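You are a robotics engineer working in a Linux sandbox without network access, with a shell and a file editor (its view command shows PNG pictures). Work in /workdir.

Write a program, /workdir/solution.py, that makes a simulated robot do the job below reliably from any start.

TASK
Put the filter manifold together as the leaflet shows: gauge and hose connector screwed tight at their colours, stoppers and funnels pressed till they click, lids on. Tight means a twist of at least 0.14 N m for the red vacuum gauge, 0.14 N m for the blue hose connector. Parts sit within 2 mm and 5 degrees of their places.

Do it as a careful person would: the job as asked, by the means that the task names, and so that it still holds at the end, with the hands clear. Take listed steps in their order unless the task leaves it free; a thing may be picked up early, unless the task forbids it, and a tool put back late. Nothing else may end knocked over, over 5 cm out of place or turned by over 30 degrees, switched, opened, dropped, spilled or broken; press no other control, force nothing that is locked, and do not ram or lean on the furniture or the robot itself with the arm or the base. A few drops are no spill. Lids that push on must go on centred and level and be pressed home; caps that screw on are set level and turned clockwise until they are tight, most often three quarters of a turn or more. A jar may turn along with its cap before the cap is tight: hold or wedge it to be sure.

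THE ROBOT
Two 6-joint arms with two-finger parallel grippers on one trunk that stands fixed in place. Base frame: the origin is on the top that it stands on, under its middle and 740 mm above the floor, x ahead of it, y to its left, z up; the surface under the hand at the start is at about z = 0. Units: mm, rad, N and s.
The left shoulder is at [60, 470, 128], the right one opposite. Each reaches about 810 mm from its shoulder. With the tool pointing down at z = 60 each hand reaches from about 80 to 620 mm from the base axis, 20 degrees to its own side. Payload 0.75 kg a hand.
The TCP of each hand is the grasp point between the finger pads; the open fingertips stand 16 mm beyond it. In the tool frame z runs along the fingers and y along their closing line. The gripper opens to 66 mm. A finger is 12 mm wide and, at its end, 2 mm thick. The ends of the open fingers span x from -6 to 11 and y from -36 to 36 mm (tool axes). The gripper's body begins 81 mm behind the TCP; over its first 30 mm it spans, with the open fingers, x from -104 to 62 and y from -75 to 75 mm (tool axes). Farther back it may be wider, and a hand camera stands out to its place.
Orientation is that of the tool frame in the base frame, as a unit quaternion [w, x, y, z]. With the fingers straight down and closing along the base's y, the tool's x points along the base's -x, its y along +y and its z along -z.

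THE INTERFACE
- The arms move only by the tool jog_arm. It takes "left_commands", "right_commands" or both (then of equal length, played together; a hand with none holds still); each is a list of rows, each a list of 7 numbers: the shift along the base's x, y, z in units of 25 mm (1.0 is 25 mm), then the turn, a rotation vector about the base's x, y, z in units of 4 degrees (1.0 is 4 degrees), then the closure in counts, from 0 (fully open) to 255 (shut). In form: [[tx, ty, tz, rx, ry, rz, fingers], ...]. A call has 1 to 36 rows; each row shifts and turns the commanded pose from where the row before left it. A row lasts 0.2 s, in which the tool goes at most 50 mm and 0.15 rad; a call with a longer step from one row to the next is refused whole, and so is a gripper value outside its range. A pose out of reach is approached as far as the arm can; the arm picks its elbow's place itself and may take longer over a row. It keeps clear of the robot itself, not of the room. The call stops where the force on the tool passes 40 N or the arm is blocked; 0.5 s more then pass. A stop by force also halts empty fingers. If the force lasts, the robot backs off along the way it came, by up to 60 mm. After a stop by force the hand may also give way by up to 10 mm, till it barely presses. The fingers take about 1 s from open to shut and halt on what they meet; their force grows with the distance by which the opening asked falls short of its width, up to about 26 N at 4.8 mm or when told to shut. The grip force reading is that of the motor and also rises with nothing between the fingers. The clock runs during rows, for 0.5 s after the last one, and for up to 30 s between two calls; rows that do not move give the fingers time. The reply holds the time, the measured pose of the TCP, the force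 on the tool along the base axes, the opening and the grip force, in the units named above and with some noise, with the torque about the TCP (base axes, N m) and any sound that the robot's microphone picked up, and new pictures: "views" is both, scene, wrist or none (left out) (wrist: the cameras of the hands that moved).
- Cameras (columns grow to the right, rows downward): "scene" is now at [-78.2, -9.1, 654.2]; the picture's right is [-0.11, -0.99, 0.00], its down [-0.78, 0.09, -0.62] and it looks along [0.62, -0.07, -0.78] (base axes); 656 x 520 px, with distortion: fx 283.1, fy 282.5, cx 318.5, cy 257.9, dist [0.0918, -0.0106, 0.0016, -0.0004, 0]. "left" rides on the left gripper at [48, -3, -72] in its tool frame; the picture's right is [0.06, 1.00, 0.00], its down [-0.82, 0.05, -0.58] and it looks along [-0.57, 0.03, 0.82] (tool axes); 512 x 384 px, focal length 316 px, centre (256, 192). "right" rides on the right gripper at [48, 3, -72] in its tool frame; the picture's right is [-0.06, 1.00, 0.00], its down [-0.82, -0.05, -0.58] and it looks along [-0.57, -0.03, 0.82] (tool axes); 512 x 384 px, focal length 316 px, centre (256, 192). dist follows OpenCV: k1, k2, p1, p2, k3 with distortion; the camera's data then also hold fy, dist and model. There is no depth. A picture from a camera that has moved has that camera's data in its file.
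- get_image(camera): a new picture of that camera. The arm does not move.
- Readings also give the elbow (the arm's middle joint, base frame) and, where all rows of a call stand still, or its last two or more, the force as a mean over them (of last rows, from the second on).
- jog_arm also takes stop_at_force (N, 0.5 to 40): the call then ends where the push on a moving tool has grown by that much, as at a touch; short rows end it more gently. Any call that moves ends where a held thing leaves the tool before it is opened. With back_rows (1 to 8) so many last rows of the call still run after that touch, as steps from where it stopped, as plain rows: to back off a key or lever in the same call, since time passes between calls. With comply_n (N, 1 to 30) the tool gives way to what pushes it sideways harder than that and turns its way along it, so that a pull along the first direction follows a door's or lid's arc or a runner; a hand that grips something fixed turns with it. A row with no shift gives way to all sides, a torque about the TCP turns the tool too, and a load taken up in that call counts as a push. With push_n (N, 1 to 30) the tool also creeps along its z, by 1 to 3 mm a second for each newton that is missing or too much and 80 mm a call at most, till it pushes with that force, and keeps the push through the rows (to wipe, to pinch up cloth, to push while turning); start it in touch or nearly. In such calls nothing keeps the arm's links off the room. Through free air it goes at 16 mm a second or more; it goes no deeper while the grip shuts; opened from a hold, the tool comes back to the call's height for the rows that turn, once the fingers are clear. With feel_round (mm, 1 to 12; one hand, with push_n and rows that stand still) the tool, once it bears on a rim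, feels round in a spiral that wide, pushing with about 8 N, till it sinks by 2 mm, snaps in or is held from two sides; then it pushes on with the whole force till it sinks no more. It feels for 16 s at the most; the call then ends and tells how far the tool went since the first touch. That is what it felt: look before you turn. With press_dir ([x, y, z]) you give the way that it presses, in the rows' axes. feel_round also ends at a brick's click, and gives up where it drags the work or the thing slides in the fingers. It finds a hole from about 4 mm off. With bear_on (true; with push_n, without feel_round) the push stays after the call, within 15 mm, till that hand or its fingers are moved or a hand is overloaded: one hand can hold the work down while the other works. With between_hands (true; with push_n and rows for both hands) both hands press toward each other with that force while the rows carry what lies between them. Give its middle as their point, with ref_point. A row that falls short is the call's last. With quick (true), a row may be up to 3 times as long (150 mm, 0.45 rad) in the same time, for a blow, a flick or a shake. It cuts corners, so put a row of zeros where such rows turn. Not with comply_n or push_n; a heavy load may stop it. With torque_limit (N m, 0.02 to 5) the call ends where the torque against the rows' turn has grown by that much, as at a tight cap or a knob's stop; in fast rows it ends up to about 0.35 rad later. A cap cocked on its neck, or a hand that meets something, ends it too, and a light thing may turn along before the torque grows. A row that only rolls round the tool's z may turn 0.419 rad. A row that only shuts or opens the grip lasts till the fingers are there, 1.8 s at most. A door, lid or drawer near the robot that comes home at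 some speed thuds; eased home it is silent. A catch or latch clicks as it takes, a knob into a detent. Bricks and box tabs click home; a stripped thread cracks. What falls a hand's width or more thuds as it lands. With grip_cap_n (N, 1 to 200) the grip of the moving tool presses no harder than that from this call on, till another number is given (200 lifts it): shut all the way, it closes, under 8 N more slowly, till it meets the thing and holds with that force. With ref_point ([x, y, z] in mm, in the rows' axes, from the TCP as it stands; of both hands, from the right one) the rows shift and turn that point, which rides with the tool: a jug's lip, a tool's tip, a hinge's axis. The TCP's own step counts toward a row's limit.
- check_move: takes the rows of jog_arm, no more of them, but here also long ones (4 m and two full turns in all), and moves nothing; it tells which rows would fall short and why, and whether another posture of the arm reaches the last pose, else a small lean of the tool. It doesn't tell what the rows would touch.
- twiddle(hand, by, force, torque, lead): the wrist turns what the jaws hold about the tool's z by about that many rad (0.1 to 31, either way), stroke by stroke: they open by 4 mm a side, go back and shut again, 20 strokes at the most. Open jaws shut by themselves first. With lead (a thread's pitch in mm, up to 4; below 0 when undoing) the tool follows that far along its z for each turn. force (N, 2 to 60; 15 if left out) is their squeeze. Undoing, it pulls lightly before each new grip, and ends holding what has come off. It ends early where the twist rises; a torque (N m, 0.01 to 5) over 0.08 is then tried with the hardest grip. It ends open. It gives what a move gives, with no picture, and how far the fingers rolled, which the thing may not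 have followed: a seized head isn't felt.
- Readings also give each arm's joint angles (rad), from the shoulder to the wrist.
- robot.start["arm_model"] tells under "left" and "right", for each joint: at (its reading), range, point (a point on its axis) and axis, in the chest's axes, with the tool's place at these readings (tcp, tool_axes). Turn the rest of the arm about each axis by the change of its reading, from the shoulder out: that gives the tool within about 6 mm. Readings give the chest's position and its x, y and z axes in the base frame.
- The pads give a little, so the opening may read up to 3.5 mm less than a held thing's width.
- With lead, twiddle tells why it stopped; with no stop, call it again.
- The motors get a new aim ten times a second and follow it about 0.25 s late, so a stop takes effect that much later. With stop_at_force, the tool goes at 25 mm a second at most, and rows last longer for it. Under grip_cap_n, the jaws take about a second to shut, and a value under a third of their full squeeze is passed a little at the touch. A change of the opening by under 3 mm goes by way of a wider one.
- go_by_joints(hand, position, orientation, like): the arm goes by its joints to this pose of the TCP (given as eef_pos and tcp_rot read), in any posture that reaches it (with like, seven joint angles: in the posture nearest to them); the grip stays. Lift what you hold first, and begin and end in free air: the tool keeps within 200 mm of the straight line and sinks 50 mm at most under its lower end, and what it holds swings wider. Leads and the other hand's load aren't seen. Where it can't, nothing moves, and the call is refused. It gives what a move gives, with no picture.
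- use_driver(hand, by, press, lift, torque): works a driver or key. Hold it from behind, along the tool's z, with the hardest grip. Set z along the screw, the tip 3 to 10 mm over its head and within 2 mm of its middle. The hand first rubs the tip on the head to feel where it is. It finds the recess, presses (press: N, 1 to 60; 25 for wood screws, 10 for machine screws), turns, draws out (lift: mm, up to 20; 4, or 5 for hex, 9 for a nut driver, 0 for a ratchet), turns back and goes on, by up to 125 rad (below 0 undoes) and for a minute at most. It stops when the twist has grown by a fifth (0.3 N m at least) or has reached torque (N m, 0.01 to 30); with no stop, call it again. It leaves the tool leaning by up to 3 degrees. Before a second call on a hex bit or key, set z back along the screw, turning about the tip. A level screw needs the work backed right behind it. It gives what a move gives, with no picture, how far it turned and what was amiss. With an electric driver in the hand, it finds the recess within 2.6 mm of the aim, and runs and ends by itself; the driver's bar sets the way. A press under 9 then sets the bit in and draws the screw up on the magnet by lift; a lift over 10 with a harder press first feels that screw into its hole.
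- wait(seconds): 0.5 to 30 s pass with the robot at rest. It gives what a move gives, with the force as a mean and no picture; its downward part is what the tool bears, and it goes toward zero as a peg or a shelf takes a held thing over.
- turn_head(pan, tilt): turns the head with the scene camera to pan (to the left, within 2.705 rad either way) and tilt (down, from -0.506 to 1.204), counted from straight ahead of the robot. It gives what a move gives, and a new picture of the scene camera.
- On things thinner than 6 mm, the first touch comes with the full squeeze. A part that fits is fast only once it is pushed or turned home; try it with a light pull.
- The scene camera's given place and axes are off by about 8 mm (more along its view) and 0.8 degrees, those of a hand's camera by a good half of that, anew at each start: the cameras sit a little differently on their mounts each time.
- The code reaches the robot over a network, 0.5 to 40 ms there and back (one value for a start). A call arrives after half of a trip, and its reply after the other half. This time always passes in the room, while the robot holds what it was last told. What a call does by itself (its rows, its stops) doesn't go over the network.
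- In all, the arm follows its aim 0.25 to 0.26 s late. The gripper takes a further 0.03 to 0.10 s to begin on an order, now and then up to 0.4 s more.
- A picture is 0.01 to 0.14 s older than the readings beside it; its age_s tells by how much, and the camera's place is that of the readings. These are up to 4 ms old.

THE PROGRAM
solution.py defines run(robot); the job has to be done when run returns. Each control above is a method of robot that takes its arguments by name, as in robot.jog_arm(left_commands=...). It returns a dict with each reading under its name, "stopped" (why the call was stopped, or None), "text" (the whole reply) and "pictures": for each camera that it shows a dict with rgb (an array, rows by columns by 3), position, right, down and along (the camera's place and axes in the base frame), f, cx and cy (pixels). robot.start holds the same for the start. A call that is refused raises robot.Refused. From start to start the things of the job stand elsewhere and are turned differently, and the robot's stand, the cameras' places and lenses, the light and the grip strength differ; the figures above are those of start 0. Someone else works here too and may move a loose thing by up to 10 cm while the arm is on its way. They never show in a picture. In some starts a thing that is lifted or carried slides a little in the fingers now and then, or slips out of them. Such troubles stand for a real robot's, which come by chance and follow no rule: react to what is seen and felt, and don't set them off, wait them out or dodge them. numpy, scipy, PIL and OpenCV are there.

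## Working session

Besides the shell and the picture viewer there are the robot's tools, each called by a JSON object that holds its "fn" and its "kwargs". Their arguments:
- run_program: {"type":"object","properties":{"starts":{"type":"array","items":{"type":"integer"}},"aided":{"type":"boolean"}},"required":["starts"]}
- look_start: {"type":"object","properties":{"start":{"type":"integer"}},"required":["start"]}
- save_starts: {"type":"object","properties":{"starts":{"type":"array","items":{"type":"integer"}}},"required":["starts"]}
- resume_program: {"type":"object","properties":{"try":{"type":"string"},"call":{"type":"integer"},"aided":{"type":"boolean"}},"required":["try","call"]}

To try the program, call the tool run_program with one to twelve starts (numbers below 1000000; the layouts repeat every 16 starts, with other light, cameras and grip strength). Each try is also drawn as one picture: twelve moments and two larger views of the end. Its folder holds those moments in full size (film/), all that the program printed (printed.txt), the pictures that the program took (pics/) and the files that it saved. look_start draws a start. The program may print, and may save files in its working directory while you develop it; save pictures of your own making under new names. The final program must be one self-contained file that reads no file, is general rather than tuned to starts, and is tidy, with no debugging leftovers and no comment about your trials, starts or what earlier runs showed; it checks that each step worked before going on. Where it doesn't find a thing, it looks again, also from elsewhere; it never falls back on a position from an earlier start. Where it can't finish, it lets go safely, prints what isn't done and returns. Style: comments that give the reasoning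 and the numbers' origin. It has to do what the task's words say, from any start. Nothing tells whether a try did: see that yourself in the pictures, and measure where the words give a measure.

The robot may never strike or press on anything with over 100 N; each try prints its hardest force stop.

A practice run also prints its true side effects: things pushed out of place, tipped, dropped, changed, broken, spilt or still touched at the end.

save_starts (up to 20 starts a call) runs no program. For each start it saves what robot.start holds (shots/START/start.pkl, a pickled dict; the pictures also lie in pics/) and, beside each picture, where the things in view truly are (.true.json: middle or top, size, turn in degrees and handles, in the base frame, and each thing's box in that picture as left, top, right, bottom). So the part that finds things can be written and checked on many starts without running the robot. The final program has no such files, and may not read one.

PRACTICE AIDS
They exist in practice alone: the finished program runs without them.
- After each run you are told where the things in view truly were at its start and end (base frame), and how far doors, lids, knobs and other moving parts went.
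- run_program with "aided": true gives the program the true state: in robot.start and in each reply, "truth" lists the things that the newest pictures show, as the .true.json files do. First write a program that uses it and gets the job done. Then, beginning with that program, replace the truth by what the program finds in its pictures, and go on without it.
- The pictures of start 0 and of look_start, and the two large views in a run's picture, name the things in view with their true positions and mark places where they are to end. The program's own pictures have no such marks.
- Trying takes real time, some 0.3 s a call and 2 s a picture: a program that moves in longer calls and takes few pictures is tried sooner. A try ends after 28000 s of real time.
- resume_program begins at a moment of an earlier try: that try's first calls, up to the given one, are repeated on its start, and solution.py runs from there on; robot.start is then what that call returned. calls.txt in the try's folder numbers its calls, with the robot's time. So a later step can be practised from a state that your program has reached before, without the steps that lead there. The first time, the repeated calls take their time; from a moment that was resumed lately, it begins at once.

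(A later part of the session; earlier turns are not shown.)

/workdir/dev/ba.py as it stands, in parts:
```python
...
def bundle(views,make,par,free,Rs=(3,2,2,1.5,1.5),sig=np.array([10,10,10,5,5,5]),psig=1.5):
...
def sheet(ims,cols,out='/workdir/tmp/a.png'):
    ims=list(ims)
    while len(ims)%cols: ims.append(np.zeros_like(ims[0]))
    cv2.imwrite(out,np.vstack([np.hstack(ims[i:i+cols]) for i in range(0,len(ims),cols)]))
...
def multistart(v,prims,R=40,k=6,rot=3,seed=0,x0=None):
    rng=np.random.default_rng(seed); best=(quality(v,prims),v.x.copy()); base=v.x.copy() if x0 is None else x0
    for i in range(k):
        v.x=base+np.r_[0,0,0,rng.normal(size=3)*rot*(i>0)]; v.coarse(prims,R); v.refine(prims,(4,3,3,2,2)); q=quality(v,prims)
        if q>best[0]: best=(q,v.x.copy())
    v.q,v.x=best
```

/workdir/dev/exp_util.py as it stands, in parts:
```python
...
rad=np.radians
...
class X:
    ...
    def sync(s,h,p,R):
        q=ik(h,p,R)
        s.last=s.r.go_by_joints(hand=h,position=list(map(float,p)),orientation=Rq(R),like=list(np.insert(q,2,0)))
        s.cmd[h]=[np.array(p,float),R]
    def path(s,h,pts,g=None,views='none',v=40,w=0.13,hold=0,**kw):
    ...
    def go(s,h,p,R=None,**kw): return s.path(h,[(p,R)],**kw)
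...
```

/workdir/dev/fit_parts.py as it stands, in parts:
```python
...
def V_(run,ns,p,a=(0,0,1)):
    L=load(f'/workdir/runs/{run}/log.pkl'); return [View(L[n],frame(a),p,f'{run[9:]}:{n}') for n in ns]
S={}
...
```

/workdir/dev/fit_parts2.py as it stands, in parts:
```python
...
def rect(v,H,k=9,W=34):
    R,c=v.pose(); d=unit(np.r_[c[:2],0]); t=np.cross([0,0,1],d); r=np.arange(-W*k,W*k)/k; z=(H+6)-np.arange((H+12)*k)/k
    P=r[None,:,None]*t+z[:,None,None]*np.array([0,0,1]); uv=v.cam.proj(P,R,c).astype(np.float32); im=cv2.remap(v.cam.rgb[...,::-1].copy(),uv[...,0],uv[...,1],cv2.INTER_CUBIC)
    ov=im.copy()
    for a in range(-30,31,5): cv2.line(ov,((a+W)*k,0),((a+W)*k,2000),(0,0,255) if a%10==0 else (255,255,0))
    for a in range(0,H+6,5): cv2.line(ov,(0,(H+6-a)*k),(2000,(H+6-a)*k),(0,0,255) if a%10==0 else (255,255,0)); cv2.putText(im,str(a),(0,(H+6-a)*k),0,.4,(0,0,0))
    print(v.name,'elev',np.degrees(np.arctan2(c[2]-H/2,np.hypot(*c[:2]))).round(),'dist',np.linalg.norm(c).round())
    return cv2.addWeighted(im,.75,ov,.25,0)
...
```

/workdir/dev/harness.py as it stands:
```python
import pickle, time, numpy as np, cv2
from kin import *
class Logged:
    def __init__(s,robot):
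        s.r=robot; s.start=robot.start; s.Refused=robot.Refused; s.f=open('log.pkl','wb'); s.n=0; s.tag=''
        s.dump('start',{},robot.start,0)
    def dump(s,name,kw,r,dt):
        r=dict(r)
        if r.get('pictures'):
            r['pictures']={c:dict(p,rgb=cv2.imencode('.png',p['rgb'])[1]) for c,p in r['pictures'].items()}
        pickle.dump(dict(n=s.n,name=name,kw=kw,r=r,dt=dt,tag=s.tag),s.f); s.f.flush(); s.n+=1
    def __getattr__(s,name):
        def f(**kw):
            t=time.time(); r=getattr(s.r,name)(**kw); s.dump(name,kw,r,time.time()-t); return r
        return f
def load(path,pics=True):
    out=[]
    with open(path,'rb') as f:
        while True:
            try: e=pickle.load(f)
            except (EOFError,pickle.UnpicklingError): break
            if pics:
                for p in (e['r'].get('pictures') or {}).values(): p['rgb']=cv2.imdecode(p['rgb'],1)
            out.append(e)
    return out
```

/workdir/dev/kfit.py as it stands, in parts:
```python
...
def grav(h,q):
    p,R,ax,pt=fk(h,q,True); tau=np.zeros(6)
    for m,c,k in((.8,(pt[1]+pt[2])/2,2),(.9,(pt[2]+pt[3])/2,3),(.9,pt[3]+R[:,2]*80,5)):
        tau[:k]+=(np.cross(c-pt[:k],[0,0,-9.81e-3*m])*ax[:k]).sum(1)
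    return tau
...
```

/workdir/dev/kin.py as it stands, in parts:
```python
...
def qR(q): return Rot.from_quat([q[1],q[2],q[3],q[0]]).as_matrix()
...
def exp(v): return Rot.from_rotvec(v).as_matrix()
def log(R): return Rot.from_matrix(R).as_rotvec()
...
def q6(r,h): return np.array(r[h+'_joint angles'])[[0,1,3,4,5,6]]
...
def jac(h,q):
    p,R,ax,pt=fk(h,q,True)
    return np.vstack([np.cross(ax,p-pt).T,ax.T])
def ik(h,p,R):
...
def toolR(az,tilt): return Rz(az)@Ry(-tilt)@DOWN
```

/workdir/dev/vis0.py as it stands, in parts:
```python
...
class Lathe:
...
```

View /workdir/tmp/a.png

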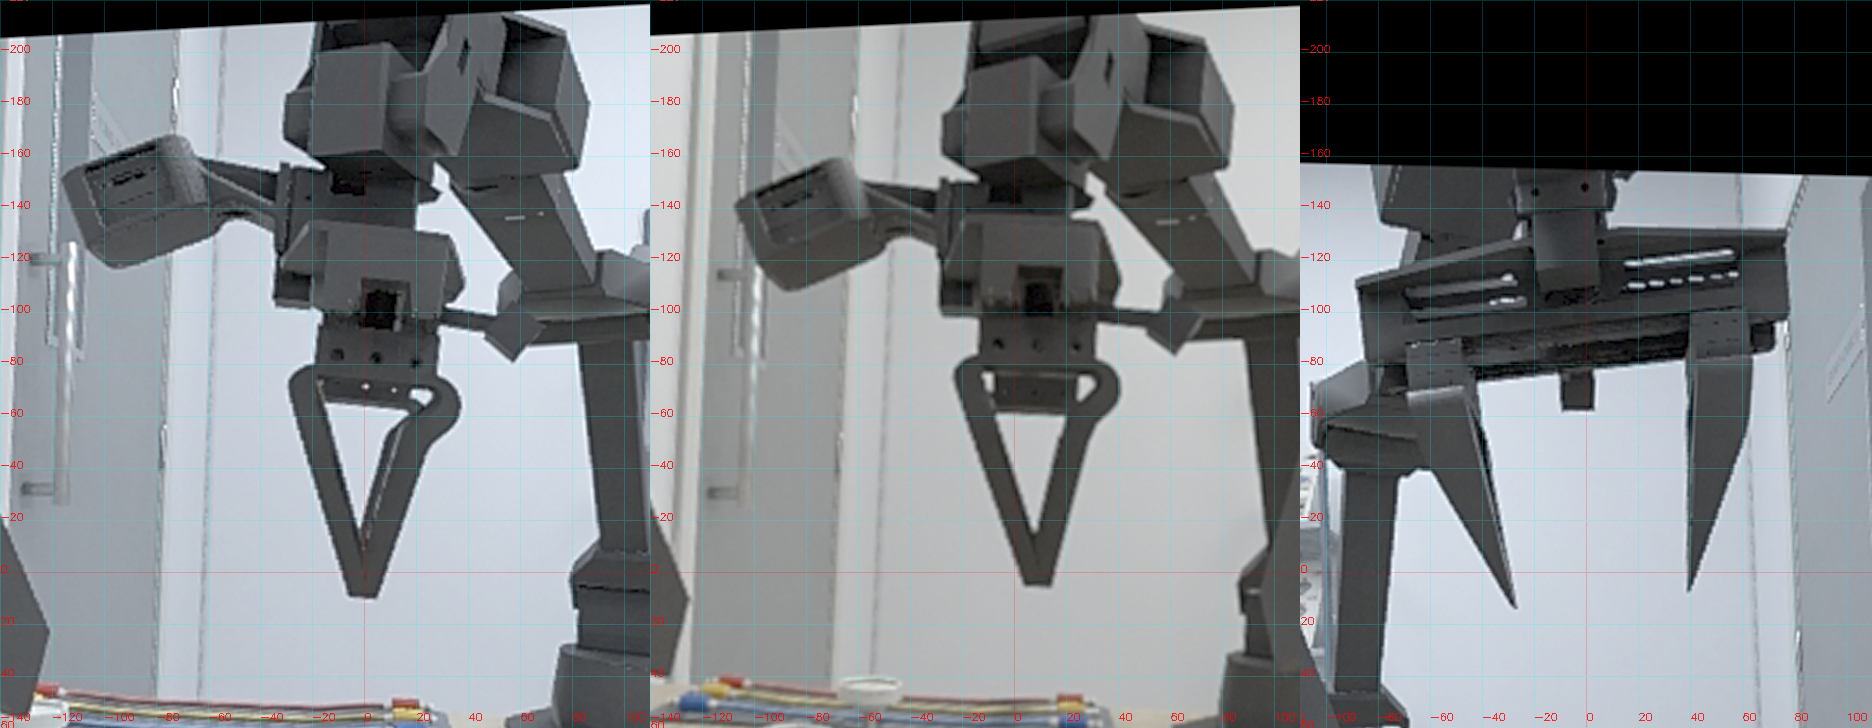

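```bash
cd /workdir/dev; cat fric3.py | head -20; cat fric.py | head -24; cat > stiff.py <<'E'
from kin import *
from harness import load
from kfit import grav
for run in('005_start1','005_start4','005_start12'):
  L=load(f'/workdir/runs/{run}/log.pkl',pics=False)
  for h in('left','right'):
    cmd=None; D=[]
    for e in L[1:]:
        kw=e['kw']; r=e['r']
        if e['name']=='go_by_joints' and kw['hand']==h: cmd=[np.array(kw['position']),qR(kw['orientation'])]
        if cmd is None: continue
        for row in kw.get(h+'_commands',[]): cmd=[cmd[0]+np.array(row[:3])*25,exp(np.radians(row[3:6])*4)@cmd[1]]
        if e['tag'] in('fric','cal') and h+'_commands' in kw:
            q=q6(r,h); qc=ik(h,*cmd)
            if qc is None: continue
            J=jac(h,q); J[:3]/=1000; tau=J.T@np.r_[r[h+'_ft_force'],r[h+'_torque']]
            D.append(np.r_[qc-q,tau,grav(h,q)])
    D=np.array(D); print(run,h,len(D))
    for j in range(6):
        A=np.c_[D[:,j],np.ones(len(D)),D[:,12+j]]; c=np.linalg.lstsq(A,D[:,6+j],rcond=None)[0]; print('  ',j,'K %.1f c %.2f g %.2f res %.3f'%(*c,np.std(A@c-D[:,6+j])),'tau range',np.percentile(D[:,6+j],[5,95]),'lag',np.percentile(D[:,j]*1e3,[5,95]))
E
python stiff.py
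```

```text
from fric import *
L=load(f'/workdir/runs/005_start1/log.pkl',False); h='right'; D=[]
for e,hh,(p,R) in cmds(L):
    if hh==h and e['tag']=='fric': D.append((ik(h,p,R)*1000,q6(e['r'],h)*1000,p,np.array(e['r'][h+'_eef_pos']),e['r']['clock'],e['r'][h+'_ft_force']))
for a,b in zip(D[:34],D[1:35]):
    print('dcmd',(b[0]-a[0]).round(0),'dq',(b[1]-a[1]).round(0),'lag',(b[0]-b[1]).round(0),'dp cmd',(b[2]-a[2]).round(1),'dp',(b[3]-a[3]).round(1),round(b[4]-a[4],1))
from kin import *
from harness import load
import sys
def cmds(L):
    cmd={}
    for e in L:
        kw=e['kw']
        if e['name']=='go_by_joints': cmd[kw['hand']]=[np.array(kw['position']),qR(kw['orientation'])]; yield e,kw['hand'],cmd[kw['hand']]
        if e['name']=='jog_arm':
            for h in cmd:
                if h+'_commands' in kw:
                    p,R=cmd[h]
                    for r in kw[h+'_commands']: p=p+np.array(r[:3])*25; R=exp(np.radians(r[3:6])*4)@R
                    cmd[h]=[p,R]; yield e,h,cmd[h]
if __name__=='__main__':
    L=load(f'/workdir/runs/{sys.argv[1]}/log.pkl',False); prev={}
    for e,h,(p,R) in cmds(L):
        r=e['r']; q=q6(r,h); qc=ik(h,p,R); J=jac(h,q); J[:3]/=1000
        tau=J.T@np.r_[r[h+'_ft_force'],r[h+'_torque']]
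        print(e['n'],h[0],'moved',np.sign(qc-prev.get(h,qc)).astype(int),'lag mrad',((qc-q)*1000).round(0),'tau',tau); prev[h]=qc
005_start1 left 210
   0 K -31.5 c -0.00 g 0.00 res 0.248 tau range [-0.42  0.42] lag [-4.02  4.5 ]
   1 K -38.6 c -0.28 g -0.03 res 0.685 tau range [-1.18  1.83] lag [-43.68   1.85]
   2 K -183.1 c 3.76 g -1.22 res 1.062 tau range [-2.26  2.77] lag [-15.74   3.45]
   3 K -6.3 c -0.00 g -1.44 res 0.116 tau range [-0.2   0.18] lag [-4.81  6.23]
   4 K -39.8 c -0.07 g -0.12 res 0.842 tau range [-1.41  1.46] lag [-7.61  6.61]
   5 K -1.5 c 0.00 g 0.00 res 0.029 tau range [-0.05  0.05] lag [-4.16  7.77]
005_start1 right 210
   0 K -29.8 c -0.00 g 0.00 res 0.250 tau range [-0.46  0.39] lag [-3.87  5.37]
   1 K -40.5 c -0.07 g -0.09 res 0.686 tau range [-1.23  1.74] lag [-42.56   2.44]
   2 K -154.9 c 0.18 g -0.22 res 1.090 tau range [-2.4   2.37] lag [-14.01   6.1 ]
   3 K -2.3 c -0.01 g -0.67 res 0.110 tau range [-0.19  0.17] lag [-4.82  8.76]
   4 K -46.2 c -0.15 g 0.07 res 0.821 tau range [-1.46  1.31] lag [-9.38  5.12]
   5 K -0.6 c -0.00 g 0.00 res 0.029 tau range [-0.05  0.04] lag [-7.38  8.97]
005_start4 left 210
   0 K -24.5 c -0.02 g 0.00 res 0.233 tau range [-0.37  0.4 ] lag [-4.57  3.8 ]
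   1 K -31.5 c -0.25 g -0.02 res 0.724 tau range [-1.03  1.68] lag [-44.76  -1.4 ]
   2 K -174.0 c 2.16 g -0.66 res 1.111 tau range [-2.55  2.43] lag [-13.77   7.  ]
   3 K -6.3 c 0.00 g 0.81 res 0.109 tau range [-0.19  0.18] lag [-3.6   6.14]
   4 K -39.6 c -0.14 g -0.22 res 0.924 tau range [-1.87  1.28] lag [-8.86  3.53]
   5 K -1.1 c 0.00 g 0.00 res 0.031 tau range [-0.05  0.06] lag [-6.82  6.63]
005_start4 right 210
   0 K -23.9 c -0.03 g 0.00 res 0.234 tau range [-0.4   0.42] lag [-4.67  3.82]
   1 K -33.5 c -0.01 g -0.08 res 0.729 tau range [-1.08  1.64] lag [-43.85  -1.3 ]
   2 K -197.6 c -3.57 g 0.81 res 1.252 tau range [-2.67  2.65] lag [-11.52   4.89]
   3 K -8.4 c -0.01 g 1.56 res 0.113 tau range [-0.17  0.2 ] lag [-4.34  4.81]
   4 K -36.0 c -0.17 g -0.10 res 0.950 tau range [-1.86  1.57] lag [-9.13  3.81]
   5 K -1.5 c 0.00 g 0.00 res 0.027 tau range [-0.04  0.05] lag [-6.07  6.28]
005_start12 left 22
   0 K -25.7 c -0.14 g 0.00 res 0.501 tau range [-0.9   0.44] lag [-3.83  2.88]
   1 K 34.7 c -0.00 g 0.19 res 0.587 tau range [-0.68  1.95] lag [-46.76  -4.86]
   2 K -235.4 c 25.56 g -6.58 res 1.930 tau range [-3.08  3.44] lag [-16.35   6.92]
   3 K 5.9 c 0.04 g 0.12 res 0.120 tau range [-0.17  0.21] lag [-7.43  5.28]
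   4 K 46.6 c 0.47 g -1.84 res 2.180 tau range [-2.63  3.  ] lag [-12.52   8.07]
   5 K -2.6 c -0.00 g 0.00 res 0.031 tau range [-0.05  0.06] lag [-5.61  7.64]
005_start12 right 22
   0 K -65.8 c -0.04 g 0.00 res 0.282 tau range [-0.33  0.34] lag [-4.5  3.7]
   1 K 29.7 c -0.70 g 0.30 res 0.294 tau range [-0.4   1.91] lag [-38.66  -4.54]
   2 K -345.8 c 4.91 g -1.52 res 1.014 tau range [-2.64  3.86] lag [-13.81   5.56]
   3 K -7.9 c -0.01 g 0.77 res 0.136 tau range [-0.2   0.21] lag [-6.06  6.44]
   4 K 313.7 c 0.01 g 3.08 res 1.213 tau range [-1.74  2.72] lag [-6.02  5.56]
   5 K -3.3 c 0.00 g 0.00 res 0.027 tau range [-0.04  0.04] lag [-8.17  9.28]
```

```bash
cd /workdir; cat > solution.py <<'E'
import sys; sys.path.insert(0,'/workdir/dev')
from exp_util import *
def run(robot):
    x=X(robot); h='right'; x.g[h]=255
    T=robot.start['truth']; man=[t for t in T if t['name']=='steel manifold'][0]; A=man['centre'][1]<-60
    x.sync('left',[300,330,250],toolR(-0.6,0))
    def show(tag):
        r=x.last; q=q6(r,h); qc=ik(h,*x.cmd[h]); print(tag,'p',np.round(r[h+'_eef_pos'],1),'cmd',x.cmd[h][0].round(0),'lag',((qc-q)*1e3).round(0),'F',np.round(r.get(h+'_mean force',r[h+'_ft_force']),0),r['stopped'])
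    if A:
      for tilt,P in((0,[190,-120]),(35,[150,100]),(0,[150,-230])):
        az=np.arctan2(P[1]+470,P[0]-60)
        x.sync(h,[*P,120],toolR(az,rad(tilt))); x.go(h,[*P,40],hold=3); show('free'); x.r.tag='press'
        for z in(30,20,15,10,5,0,-5,-10,-20):
            x.go(h,[*P,z],hold=2,v=5); show(z)
            if x.last['stopped']: break
        x.r.tag=''; x.go(h,[*P,120]); show('up')
    else:
        P=[190,-120]; az=np.arctan2(P[1]+470,P[0]-60)
        def fresh(z=40): x.sync(h,[*P,120],toolR(az,0)); x.go(h,[*P,z],hold=3); show('free')
        def after():
            print(x.last['text'].split('\n')[:2],[k for k in x.last if k not in robot.start]); show('end'); x.path(h,[],hold=3); show('still'); x.go(h,x.cmd[h][0]+[0,0,80]); x.go(h,x.cmd[h][0]-[0,0,30]); show('up')
        fresh(); x.go(h,[*P,-10],v=2,stop_at_force=5); after()
        fresh(22); x.path(h,[],hold=20,push_n=8); after()
        fresh(22); x.path(h,[],hold=20,push_n=25); after()
        fresh(22); x.path(h,[],hold=20,push_n=15,bear_on=True); after()
        fresh(22); x.path(h,[],hold=4,push_n=15,feel_round=3); after()
E
```

```text
(no output)
```

{"fn": "run_program", "kwargs": {"starts": [12,8], "aided": true}}

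```text
start 12: the program ran to its end; ended at 32 s after 26 calls; force stops 3, the hardest at 50 N; side effects: none; picture: runs/007_start12/film.png
truly, at the start (base frame, mm): steel manifold middle [323.0, -79.0, 38.0], turned -88.0 degrees; filter base middle [538.0, 317.0, 25.0], turned -123.0 degrees; glass frit middle [367.0, 323.0, 17.0], turned -90.0 degrees; funnel lid middle [393.0, -308.0, 19.0], turned 145.0 degrees; filter base middle [263.0, 168.0, 31.0], turned 20.0 degrees; glass frit middle [367.0, 235.0, 17.0], turned -90.0 degrees; funnel lid middle [367.0, -395.0, 19.0], turned -90.0 degrees; filter base middle [458.0, 112.0, 31.0], turned 164.0 degrees; glass frit middle [367.0, 147.0, 17.0], turned -90.0 degrees; funnel lid middle [367.0, -493.0, 19.0], turned -21.0 degrees; blue stopper middle [248.0, 380.0, 13.0], turned -143.0 degrees; filter funnel middle [469.0, -191.0, 39.0], turned 2.0 degrees; blue stopper middle [134.0, 197.0, 13.0], turned -51.0 degrees; filter funnel middle [455.0, -395.0, 45.0], turned -90.0 degrees; blue stopper middle [198.0, 211.0, 13.0], turned 96.0 degrees; filter funnel middle [455.0, -483.0, 45.0], turned -90.0 degrees
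truly, at the end (base frame, mm): steel manifold middle [323.0, -79.0, 38.0], turned -88.0 degrees; filter base middle [538.0, 317.0, 25.0], turned -123.0 degrees; glass frit middle [367.0, 323.0, 17.0], turned -90.0 degrees; funnel lid middle [393.0, -308.0, 19.0], turned 145.0 degrees; filter base middle [263.0, 168.0, 31.0], turned 20.0 degrees; glass frit middle [367.0, 235.0, 17.0], turned -90.0 degrees; funnel lid middle [367.0, -395.0, 19.0], turned -90.0 degrees; filter base middle [458.0, 112.0, 31.0], turned 164.0 degrees; glass frit middle [367.0, 147.0, 17.0], turned -90.0 degrees; blue stopper middle [248.0, 380.0, 13.0], turned -143.0 degrees; filter funnel middle [469.0, -191.0, 39.0], turned 2.0 degrees; blue stopper middle [134.0, 197.0, 13.0], turned -51.0 degrees; filter funnel middle [455.0, -395.0, 45.0], turned -90.0 degrees; blue stopper middle [198.0, 211.0, 13.0], turned 96.0 degrees; filter funnel middle [455.0, -483.0, 45.0], turned -90.0 degrees; red vacuum gauge middle [77.0, -241.0, 21.0], turned -114.0 degrees
is now the measured one
0 p [ 190.7 -120.7   18. ] cmd [ 190. -120.    0.] lag [  2.  41.  11.   3. -45.   3.] F [2. 2. 2.] stopped in row 2 (right hand): the force on the tool passed its limit at 50 N (the readings are from after the stop); the commanded pose is now the measured one
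up p [ 191.3 -121.   125.8] cmd [ 190. -120.  120.] lag [  2.  -2.  25.   3. -38.   3.] F [ 0.  0. -5.] None
free p [150.7 100.2  36.9] cmd [150. 100.  40.] lag [  0. -12.  14.   9. -18.  -9.] F [1. 2. 3.] None
30 p [150.4  99.9  26. ] cmd [150. 100.  30.] lag [ -1. -12.  12.  10. -19. -10.] F [1. 2. 3.] None
20 p [150.2  99.4  23.6] cmd [150. 100.  20.] lag [ -1.   4.   9.  12. -25. -12.] F [-0. -9. 17.] None
15 p [150.4 100.1  23.6] cmd [150. 100.  15.] lag [ -1.  15.   3.  12. -14. -12.] F [ -1. -12.  20.] None
10 p [150.5 100.9  23.5] cmd [150. 100.  10.] lag [ -1.  23.   4.  12. -17. -12.] F [ -2. -16.  24.] None
5 p [150.6 101.8  23.4] cmd [150. 100.   5.] lag [ -1.  32.   3.  12. -19. -12.] F [ -3. -20.  28.] None
STOP stopped in row 2 (right hand): the force on the tool passed its limit at 45 N (the readings are from after the stop); the commanded pose is now the measured one
0 p [150.8 102.1  23.6] cmd [150. 100.   0.] lag [ -1.  42.   5.  17. -26. -16.] F [ 0. -5.  7.] stopped in row 2 (right hand): the force on the tool passed its limit at 45 N (the readings are from after the stop); the commanded pose is now the measured one
up p [152.4 104.3 126.7] cmd [150. 100. 120.] lag [  0. -11.  45.  16. -38. -12.] F [-1. -1. -3.] None
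free p [ 149.5 -229.9   40.3] cmd [ 150. -230.   40.] lag [-1. -4.  5.  0. -8.  2.] F [1. 1. 3.] None
30 p [ 149.3 -229.4   31.2] cmd [ 150. -230.   30.] lag [ -1.  -2.   6.   0. -10.   2.] F [0. 1. 4.] None
20 p [ 149.6 -229.3   20.6] cmd [ 150. -230.   20.] lag [-3. -4.  5. -2. -6.  3.] F [1. 1. 4.] None
15 p [ 149.4 -229.9   17.5] cmd [ 150. -230.   15.] lag [ -1.   4.   6.  -2. -13.   3.] F [-2. -0. 12.] None
STOP stopped in row 3 (right hand): the force on the tool passed its limit at 43 N (the readings are from after the stop); the commanded pose is now the measured one
10 p [ 149.4 -229.9   17.5] cmd [ 150. -230.   10.] lag [ -4.  19.  12.   3. -33.  -2.] F [-3. -7. 35.] stopped in row 3 (right hand): the force on the tool passed its limit at 43 N (the readings are from after the stop); the commanded pose is now the measured one
up p [ 149.8 -230.4  119.3] cmd [ 150. -230.  120.] lag [ -1. -14.   9.   0. -16.   2.] F [-1. -1. -4.] None

start 8: the program ran to its end; ended at 63 s after 31 calls; force stops 0; side effects: none; picture: runs/007_start8/film.png
truly, at the start (base frame, mm): steel manifold middle [330.0, -30.0, 38.0], turned -90.0 degrees; filter base middle [429.0, 406.0, 31.0], turned -179.0 degrees; glass frit middle [367.0, 373.0, 17.0], turned -90.0 degrees; funnel lid middle [367.0, -257.0, 19.0], turned -90.0 degrees; filter base middle [441.0, -82.0, 25.0], turned 15.0 degrees; glass frit middle [367.0, 285.0, 17.0], turned -90.0 degrees; funnel lid middle [367.0, -345.0, 19.0], turned -90.0 degrees; filter base middle [443.0, 234.0, 31.0], turned -171.0 degrees; glass frit middle [367.0, 197.0, 17.0], turned -90.0 degrees; funnel lid middle [367.0, -433.0, 19.0], turned -90.0 degrees; blue stopper middle [232.0, 346.0, 15.0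], turned -83.0 degrees; filter funnel middle [465.0, -189.0, 42.0], turned -41.0 degrees; blue stopper middle [250.0, 261.0, 19.0], turned 118.0 degrees; filter funnel middle [591.0, -342.0, 39.0], turned 152.0 degrees; blue stopper middle [194.0, 93.0, 13.0], turned -138.0 degrees; filter funnel middle [487.0, -483.0, 42.0], turned 82.0 degrees
truly, at the end (base frame, mm): steel manifold middle [330.0, -30.0, 38.0], turned -90.0 degrees; filter base middle [429.0, 406.0, 31.0], turned -179.0 degrees; glass frit middle [367.0, 373.0, 17.0], turned -90.0 degrees; filter base middle [441.0, -82.0, 25.0], turned 15.0 degrees; glass frit middle [367.0, 285.0, 17.0], turned -90.0 degrees; filter base middle [443.0, 234.0, 31.0], turned -171.0 degrees; glass frit middle [367.0, 197.0, 17.0], turned -90.0 degrees; blue stopper middle [232.0, 346.0, 15.0], turned -83.0 degrees; filter funnel middle [465.0, -189.0, 42.0], turned -41.0 degrees; blue stopper middle [250.0, 261.0, 19.0], turned 118.0 degrees; filter funnel middle [591.0, -342.0, 39.0], turned 152.0 degrees; blue stopper middle [194.0, 93.0, 13.0], turned -138.0 degrees; filter funnel middle [487.0, -483.0, 42.0], turned 82.0 degrees; blue hose connector middle [281.0, -430.0, 31.0], turned -179.0 degrees; filter board middle [370.0, 285.0, 17.0], turned -90.0 degrees; blue coupling middle [250.0, 478.0, 14.0], turned 51.0 degrees
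one
up p [ 191.7 -118.5   73.5] cmd [ 190. -120.   40.] lag [  4.  56.  48.   0. -94.   3.] F [1. 2. 3.] None
free p [ 190.3 -120.1   18.3] cmd [ 190. -120.   22.] lag [  0. -12.   2.   0.   2.   0.] F [0. 2. 3.] None
['clock: 17.6', 'left_eef_pos: [301.5, 328.8, 242.5]'] ['left_mean force', 'right_mean force', "right joints allow a turn about the tool's z of"]
end p [ 190.5 -119.9   16.3] cmd [ 190. -120.   22.] lag [  2. -15.  -1.   0.  13.   0.] F [-1. -0. 12.] None
still p [ 190.5 -119.9   16.3] cmd [ 190. -120.   22.] lag [  2. -15.  -1.   0.  13.   0.] F [-1.  0.  9.] None
up p [ 190.9 -120.9   68.7] cmd [ 190. -120.   72.] lag [ 4. -9. -0.  0.  4.  2.] F [0. 2. 4.] None
free p [ 190.7 -118.    20.3] cmd [ 190. -120.   22.] lag [  0. -12.  12.   0.  -5.  -2.] F [1. 2. 3.] None
['clock: 27.5', 'left_eef_pos: [301.5, 328.9, 242.5]'] ['left_mean force', 'right_mean force', "right joints allow a turn about the tool's z of"]
end p [ 190.6 -117.8   16.3] cmd [ 190. -120.   22.] lag [ -1. -17.   2.   0.  20.  -3.] F [-1. -6. 26.] None
still p [ 190.6 -117.8   16.3] cmd [ 190. -120.   22.] lag [ -1. -17.   2.   0.  20.  -3.] F [-1. -6. 28.] None
up p [ 188.1 -120.1   57.2] cmd [ 190. -120.   72.] lag [ -5. -27. -19.   0.  39.  -7.] F [1. 2. 3.] None
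free p [ 188.5 -121.    19. ] cmd [ 190. -120.   22.] lag [-3. -7. -3.  0.  2. -5.] F [0. 2. 3.] None
['clock: 37.4', 'left_eef_pos: [301.5, 328.9, 242.4]'] ['left_mean force', 'right_mean force', 'right_still pressing with', "right joints allow a turn about the tool's z of"]
end p [ 188.7 -120.9   16.2] cmd [ 190. -120.   22.] lag [ -3.  -8. -14.  -2.  23.  -3.] F [-2. -2. 18.] None
still p [ 188.7 -120.9   16.2] cmd [ 190. -120.   22.] lag [ -3.  -7. -14.  -2.  23.  -3.] F [-2. -2. 21.] None
up p [ 188.3 -121.4   62.2] cmd [ 190. -120.   72.] lag [ -3. -15. -16.  -2.  25.  -3.] F [0. 2. 3.] None
free p [ 190.3 -117.6   23.1] cmd [ 190. -120.   22.] lag [ -1.  -7.  14.  -2. -13.  -2.] F [0. 2. 3.] None
['clock: 60.3', 'left_eef_pos: [301.4, 328.9, 242.4]'] ['left_mean force', 'right_mean force', "right joints allow a turn about the tool's z of", 'the right tool went since the first touch']
end p [ 190.3 -117.6   16.2] cmd [ 190. -120.   22.] lag [  0. -22.  11.  -2.   4.   9.] F [-0. -1. 11.] None
still p [ 190.3 -117.6   16.2] cmd [ 190. -120.   22.] lag [  0. -22.  11.  -3.   4.  10.] F [-4. -6. 13.] None
up p [ 192.6 -117.9   64.5] cmd [ 190. -120.   72.] lag [  5. -23.   3.  -3.  16.   5.] F [1. 1. 4.] None
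```

```bash
cd /workdir; head -12 runs/007_start12/printed.txt | cut -c1-130; head -8 runs/007_start8/printed.txt | cut -c1-330; python - <<'E'
import sys; sys.path.insert(0,'dev')
from harness import load
L=load('runs/007_start8/log.pkl',False)
for e in L:
    if 'feel_round' in e['kw'] or e['kw'].get('bear_on'): print([l for l in e['r']['text'].split('\n') if not l.startswith(('left','chest'))][-6:])
E
cat runs/007_start8/calls.txt | tr '\n' ';'
```

```text
free p [ 190.  -120.6   39.8] cmd [ 190. -120.   40.] lag [ 0. -3.  3.  0. -6.  3.] F [-0.  2.  3.] None
30 p [ 190.1 -120.6   29.7] cmd [ 190. -120.   30.] lag [ 0. -3.  4. -2. -8.  3.] F [0. 1. 3.] None
20 p [ 189.9 -120.8   20.3] cmd [ 190. -120.   20.] lag [ 0. -3.  4. -2. -7.  3.] F [1. 2. 4.] None
15 p [ 190.1 -120.2   17.7] cmd [ 190. -120.   15.] lag [  0.   2.   7.  -2. -15.   3.] F [-1. -1. 16.] None
10 p [ 190.  -120.2   17.7] cmd [ 190. -120.   10.] lag [  0.  15.  11.  -2. -27.   3.] F [-2. -7. 27.] None
5 p [ 190.  -120.3   17.6] cmd [ 190. -120.    5.] lag [  0.  28.   8.  -2. -33.   3.] F [-3. -9. 36.] None
STOP stopped in row 2 (right hand): the force on the tool passed its limit at 50 N (the readings are from after the stop); the com
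0 p [ 190.7 -120.7   18. ] cmd [ 190. -120.    0.] lag [  2.  41.  11.   3. -45.   3.] F [2. 2. 2.] stopped in row 2 (right hand):
up p [ 191.3 -121.   125.8] cmd [ 190. -120.  120.] lag [  2.  -2.  25.   3. -38.   3.] F [ 0.  0. -5.] None
free p [150.7 100.2  36.9] cmd [150. 100.  40.] lag [  0. -12.  14.   9. -18.  -9.] F [1. 2. 3.] None
30 p [150.4  99.9  26. ] cmd [150. 100.  30.] lag [ -1. -12.  12.  10. -19. -10.] F [1. 2. 3.] None
20 p [150.2  99.4  23.6] cmd [150. 100.  20.] lag [ -1.   4.   9.  12. -25. -12.] F [-0. -9. 17.] None
free p [ 190.7 -120.5   42.6] cmd [ 190. -120.   40.] lag [  4.   0.   8.  -2. -15.   5.] F [1. 2. 3.] None
STOP stopped in row 14 (right hand): the force on the tool changed by as much as was asked; the commanded pose now lies on the row's line, as far along as the tool got
['clock: 7.8', 'left_eef_pos: [301.4, 328.7, 242.5]'] ["right joints allow a turn about the tool's z of", 'stopped in row 14 (right hand)']
end p [ 190.7 -121.    16.2] cmd [ 190. -120.  -10.] lag [  4.  57.  23.  -2. -83.   5.] F [1. 2. 2.] stopped in row 14 (right hand): the force on the tool changed by as much as was asked; the commanded pose now lies on the row's line, as far along as the tool got
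still p [ 190.7 -121.    16.2] cmd [ 190. -120.  -10.] lag [  4.  57.  23.  -2. -83.   3.] F [1. 2. 2.] None
up p [ 191.7 -118.5   73.5] cmd [ 190. -120.   40.] lag [  4.  56.  48.   0. -94.   3.] F [1. 2. 3.] None
free p [ 190.3 -120.1   18.3] cmd [ 190. -120.   22.] lag [  0. -12.   2.   0.   2.   0.] F [0. 2. 3.] None
['clock: 17.6', 'left_eef_pos: [301.5, 328.8, 242.5]'] ['left_mean force', 'right_mean force', "right joints allow a turn about the tool's z of"]
['right_width: 0.0', 'right_grasp_force: 25.6', 'right_joint angles: [1.218, 0.265, 0.0, 1.976, 0.002, 0.899, 0.003]', 'right_elbow: [107.4, -339.5, 402.3]', "right joints allow a turn about the tool's z of: [2.967, -2.967]", 'head pan, tilt: [-0.07, 0.967]']
['right_grasp_force: 25.6', 'right_joint angles: [1.215, 0.279, 0.0, 1.951, 0.002, 0.918, -0.009]', 'right_elbow: [109.9, -340.7, 401.8]', "right joints allow a turn about the tool's z of: [2.967, -2.967]", 'the right tool went since the first touch: [0.0, 0.1, 0.0]', 'head pan, tilt: [-0.07, 0.967]']
1 1.5 s go_by_joints;2 2.9 s go_by_joints;3 4.4 s jog_arm;4 7.8 s jog_arm;5 8.9 s jog_arm;6 9.8 s jog_arm;7 10.5 s jog_arm;8 11.4 s go_by_joints;9 13.1 s jog_arm;10 17.6 s jog_arm;11 18.8 s jog_arm;12 19.7 s jog_arm;13 20.4 s jog_arm;14 21.3 s go_by_joints;15 23.0 s jog_arm;16 27.5 s jog_arm;17 28.6 s jog_arm;18 29.5 s jog_arm;19 30.2 s jog_arm;20 31.2 s go_by_joints;21 32.9 s jog_arm;22 37.4 s jog_arm;23 38.5 s jog_arm;24 39.4 s jog_arm;25 40.1 s jog_arm;26 41.1 s go_by_joints;27 42.8 s jog_arm;28 60.3 s jog_arm;29 61.4 s jog_arm;30 62.3 s jog_arm;31 63.0 s jog_arm;
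```

```bash
cd /workdir; python dev/show.py tmp/a.png 4 2.0 140,70,372,290 005_start5:4-7 004_start7:9-11 004_start2:8-10 005_start12:10,11
```

```text
(no output)
```

View /workdir/tmp/a.png

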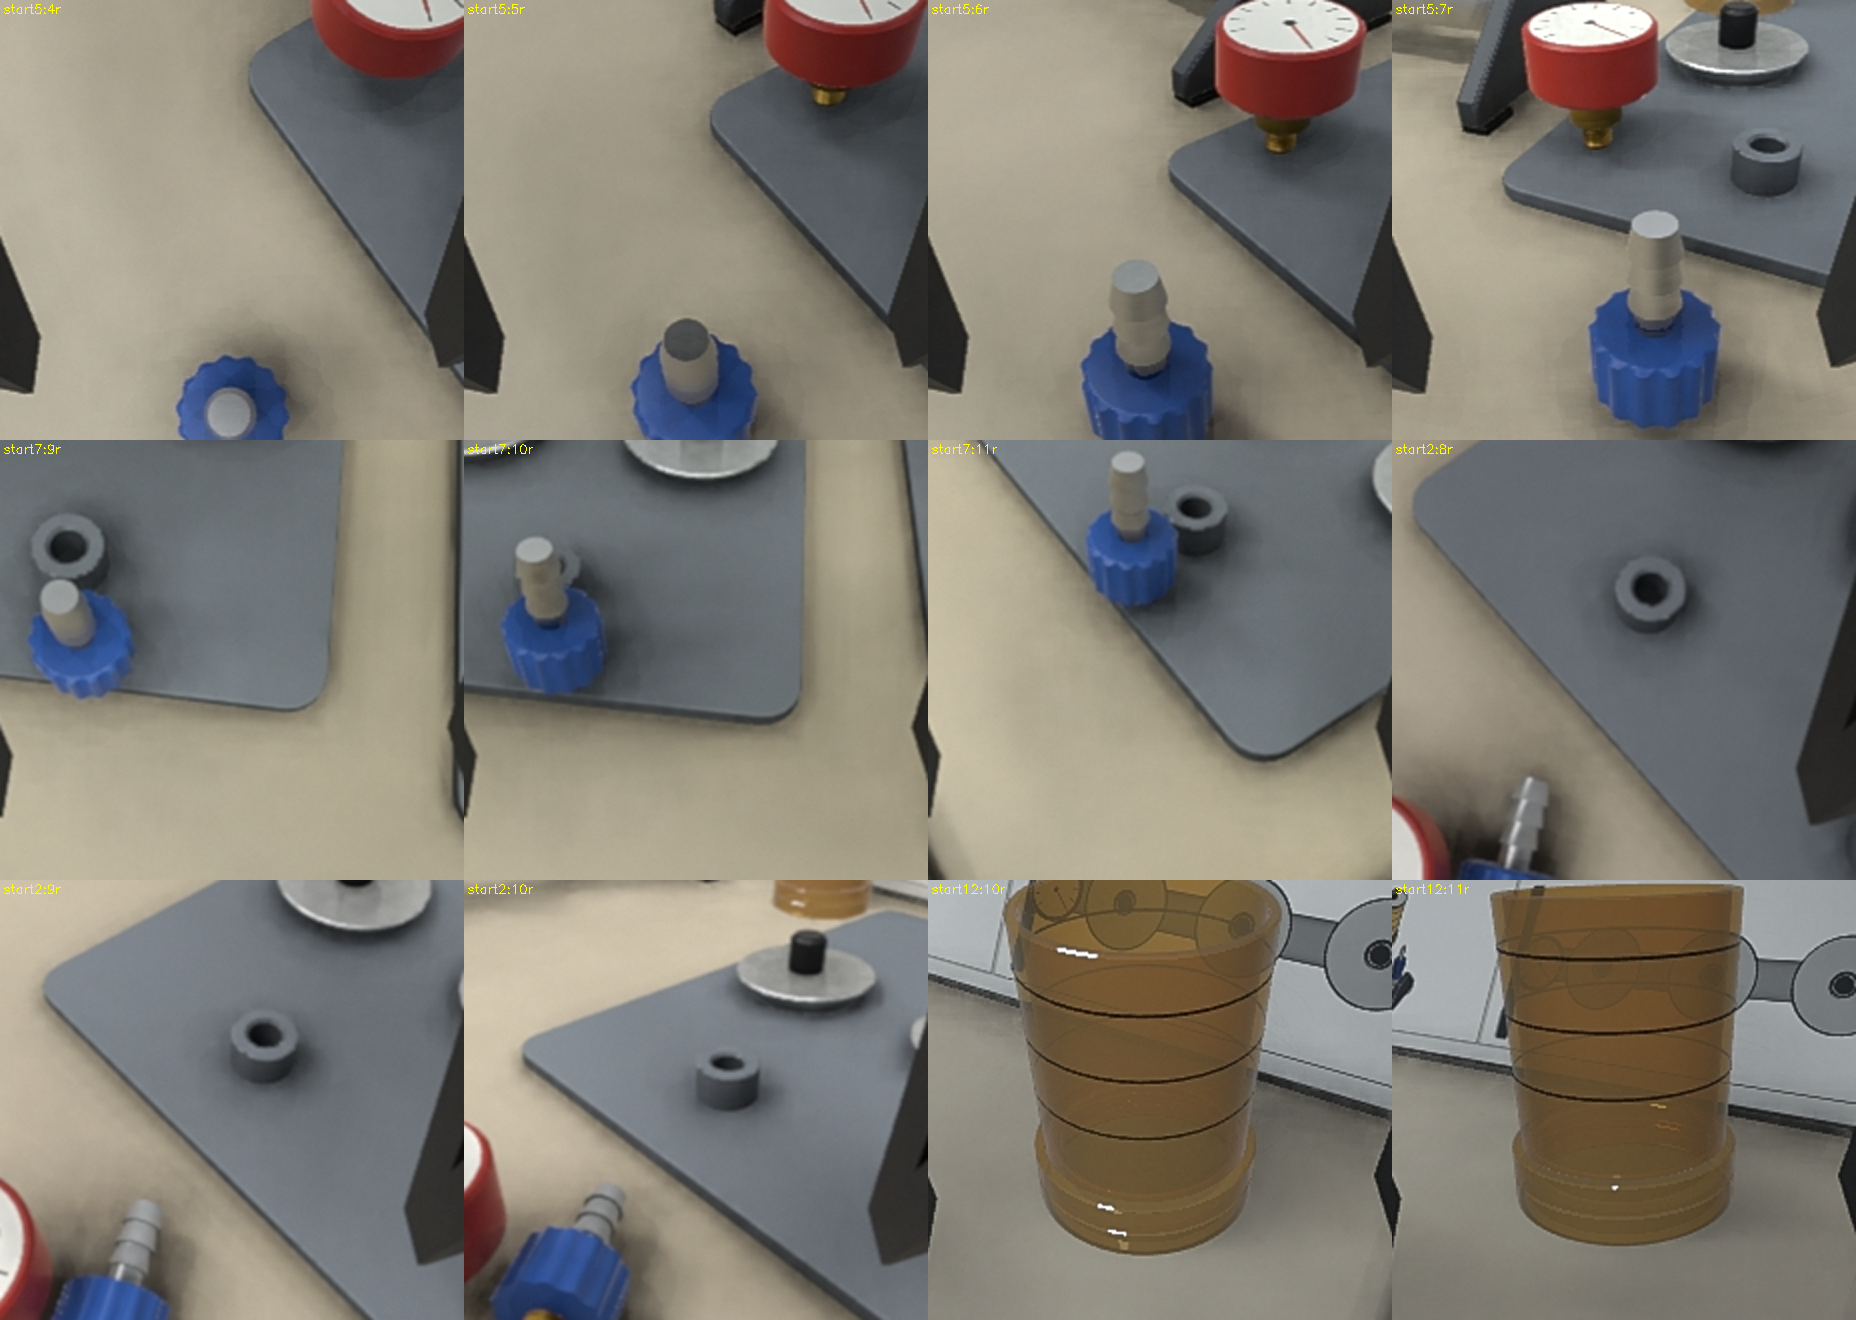

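```bash
cd /workdir/dev; cat > fit3.py <<'E'
from fit_parts2 import *
def seed(run,n,col,z):
    L=load(f'/workdir/runs/{run}/log.pkl'); cam=Cam(list(L[n]['r']['pictures'].values())[0]); im=cam.rgb.astype(float)
    m=(im[...,2]>1.7*im[...,0])&(im[...,2]>70); k,l,st,c=cv2.connectedComponentsWithStats(m.astype(np.uint8)); i=1+st[1:,4].argmax()
    d=cam.R@np.r_[(c[i]-cam.c0)/cam.f,1]; return cam.c+d*(z-cam.c[2])/d[2]
def conn_views():
    V=[]
    for run,ns,z in(('005_start5',[4,5,6,7],0),('004_start7',[9,10,11],6)):
        for n in ns: V+=V_(run,[n],seed(run,n,0,z+20)-[0,0,20])
    return V
S['conn']=(dict(R=12.6,z0=10,z1=26,H=50,bt=4,bm=4.8,nk=4),lambda p:[Lathe([(0,0,0,0),(3.5,0,0,0),(4.5,1,.5,1),(4.5,p['z0'],0,0),(p['R'],p['z0'],1,1),(p['R'],p['z1'],1,0),(p['nk'],p['z1'],0,0),(p['bm'],p['z1']+4,0,.7),(p['bm'],p['H']-6,0,1),(p['bt'],p['H'],2,0),(0,p['H'],0,0)])],('H','z0'),conn_views)
S['funnel']=(dict(R=30,z1=12,r1=27,r2=29,H=78,ri=26.5,z2=13,z0=.5),lambda p:[Lathe([(26.5,0,0,0),(p['R'],p['z0'],1,1),(p['R'],p['z1'],.5,0),(p['r1'],p['z2'],0,1),(p['r2'],p['H'],1,0),(p['ri'],p['H'],1,0),(25,14,0,0),(26.5,0,0,0)])],('R','H','z2'),lambda:V_('005_start12',[8,9,10,11,12],[469,-191,0])+V_('004_start2',[4],[386,-148,0])+V_('004_start2',[5,6,7],[434,-174,0])+V_('005_start5',[8,9,10,11],[403,-230,6]))
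ims=[]
for name,idx,H in(('conn',(3,6),52),('funnel',(3,4),80)):
    par,make,fix,vs=S[name]; V=vs()
    for v in V: multistart(v,make(par),R=45,k=6)
    for k in range(3):
        bundle([v for v in V if v.q>.35],make,par,[k for k in par if k not in fix],Rs=(4,3,2,2),psig=1)
        for v in V: multistart(v,make(par),R=45,k=4,seed=k,x0=np.zeros(6))
    print(name,[round(v.q,2) for v in V]); ims+=[rect(V[i],80,k=7) for i in idx]
    pickle.dump((par,[v.x for v in V]),open(f'/workdir/tmp/{name}.pkl','wb'))
sheet(ims,4)
E
OMP_NUM_THREADS=1 python fit3.py
```

```text
{'R': 12.74, 'z1': 24.62, 'bt': 4.02, 'bm': 5.09, 'nk': 4.0} rms 0.37
{'R': 12.78, 'z1': 24.54, 'bt': 4.05, 'bm': 5.12, 'nk': 4.0} rms 0.37
{'R': 12.78, 'z1': 24.54, 'bt': 4.05, 'bm': 5.12, 'nk': 4.0} rms 0.37
conn [0.73, 0.69, 0.7, 0.71, 0.77, 0.73, 0.76]
5:7 elev 40.0 dist 145.0
7:11 elev 39.0 dist 203.0
{'z1': 13.94, 'r1': 27.32, 'r2': 29.08, 'ri': 26.56, 'z0': -0.29} rms 0.35
{'z1': 14.67, 'r1': 27.37, 'r2': 29.11, 'ri': 26.58, 'z0': -0.39} rms 0.34
{'z1': 14.69, 'r1': 27.37, 'r2': 29.1, 'ri': 26.57, 'z0': -0.37} rms 0.34
funnel [0.77, 0.79, 0.63, 0.76, 0.68, 0.63, 0.71, 0.56, 0.72, 0.67, 0.52, 0.5, 0.66]
12:11 elev 16.0 dist 179.0
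12:12 elev 23.0 dist 185.0
```

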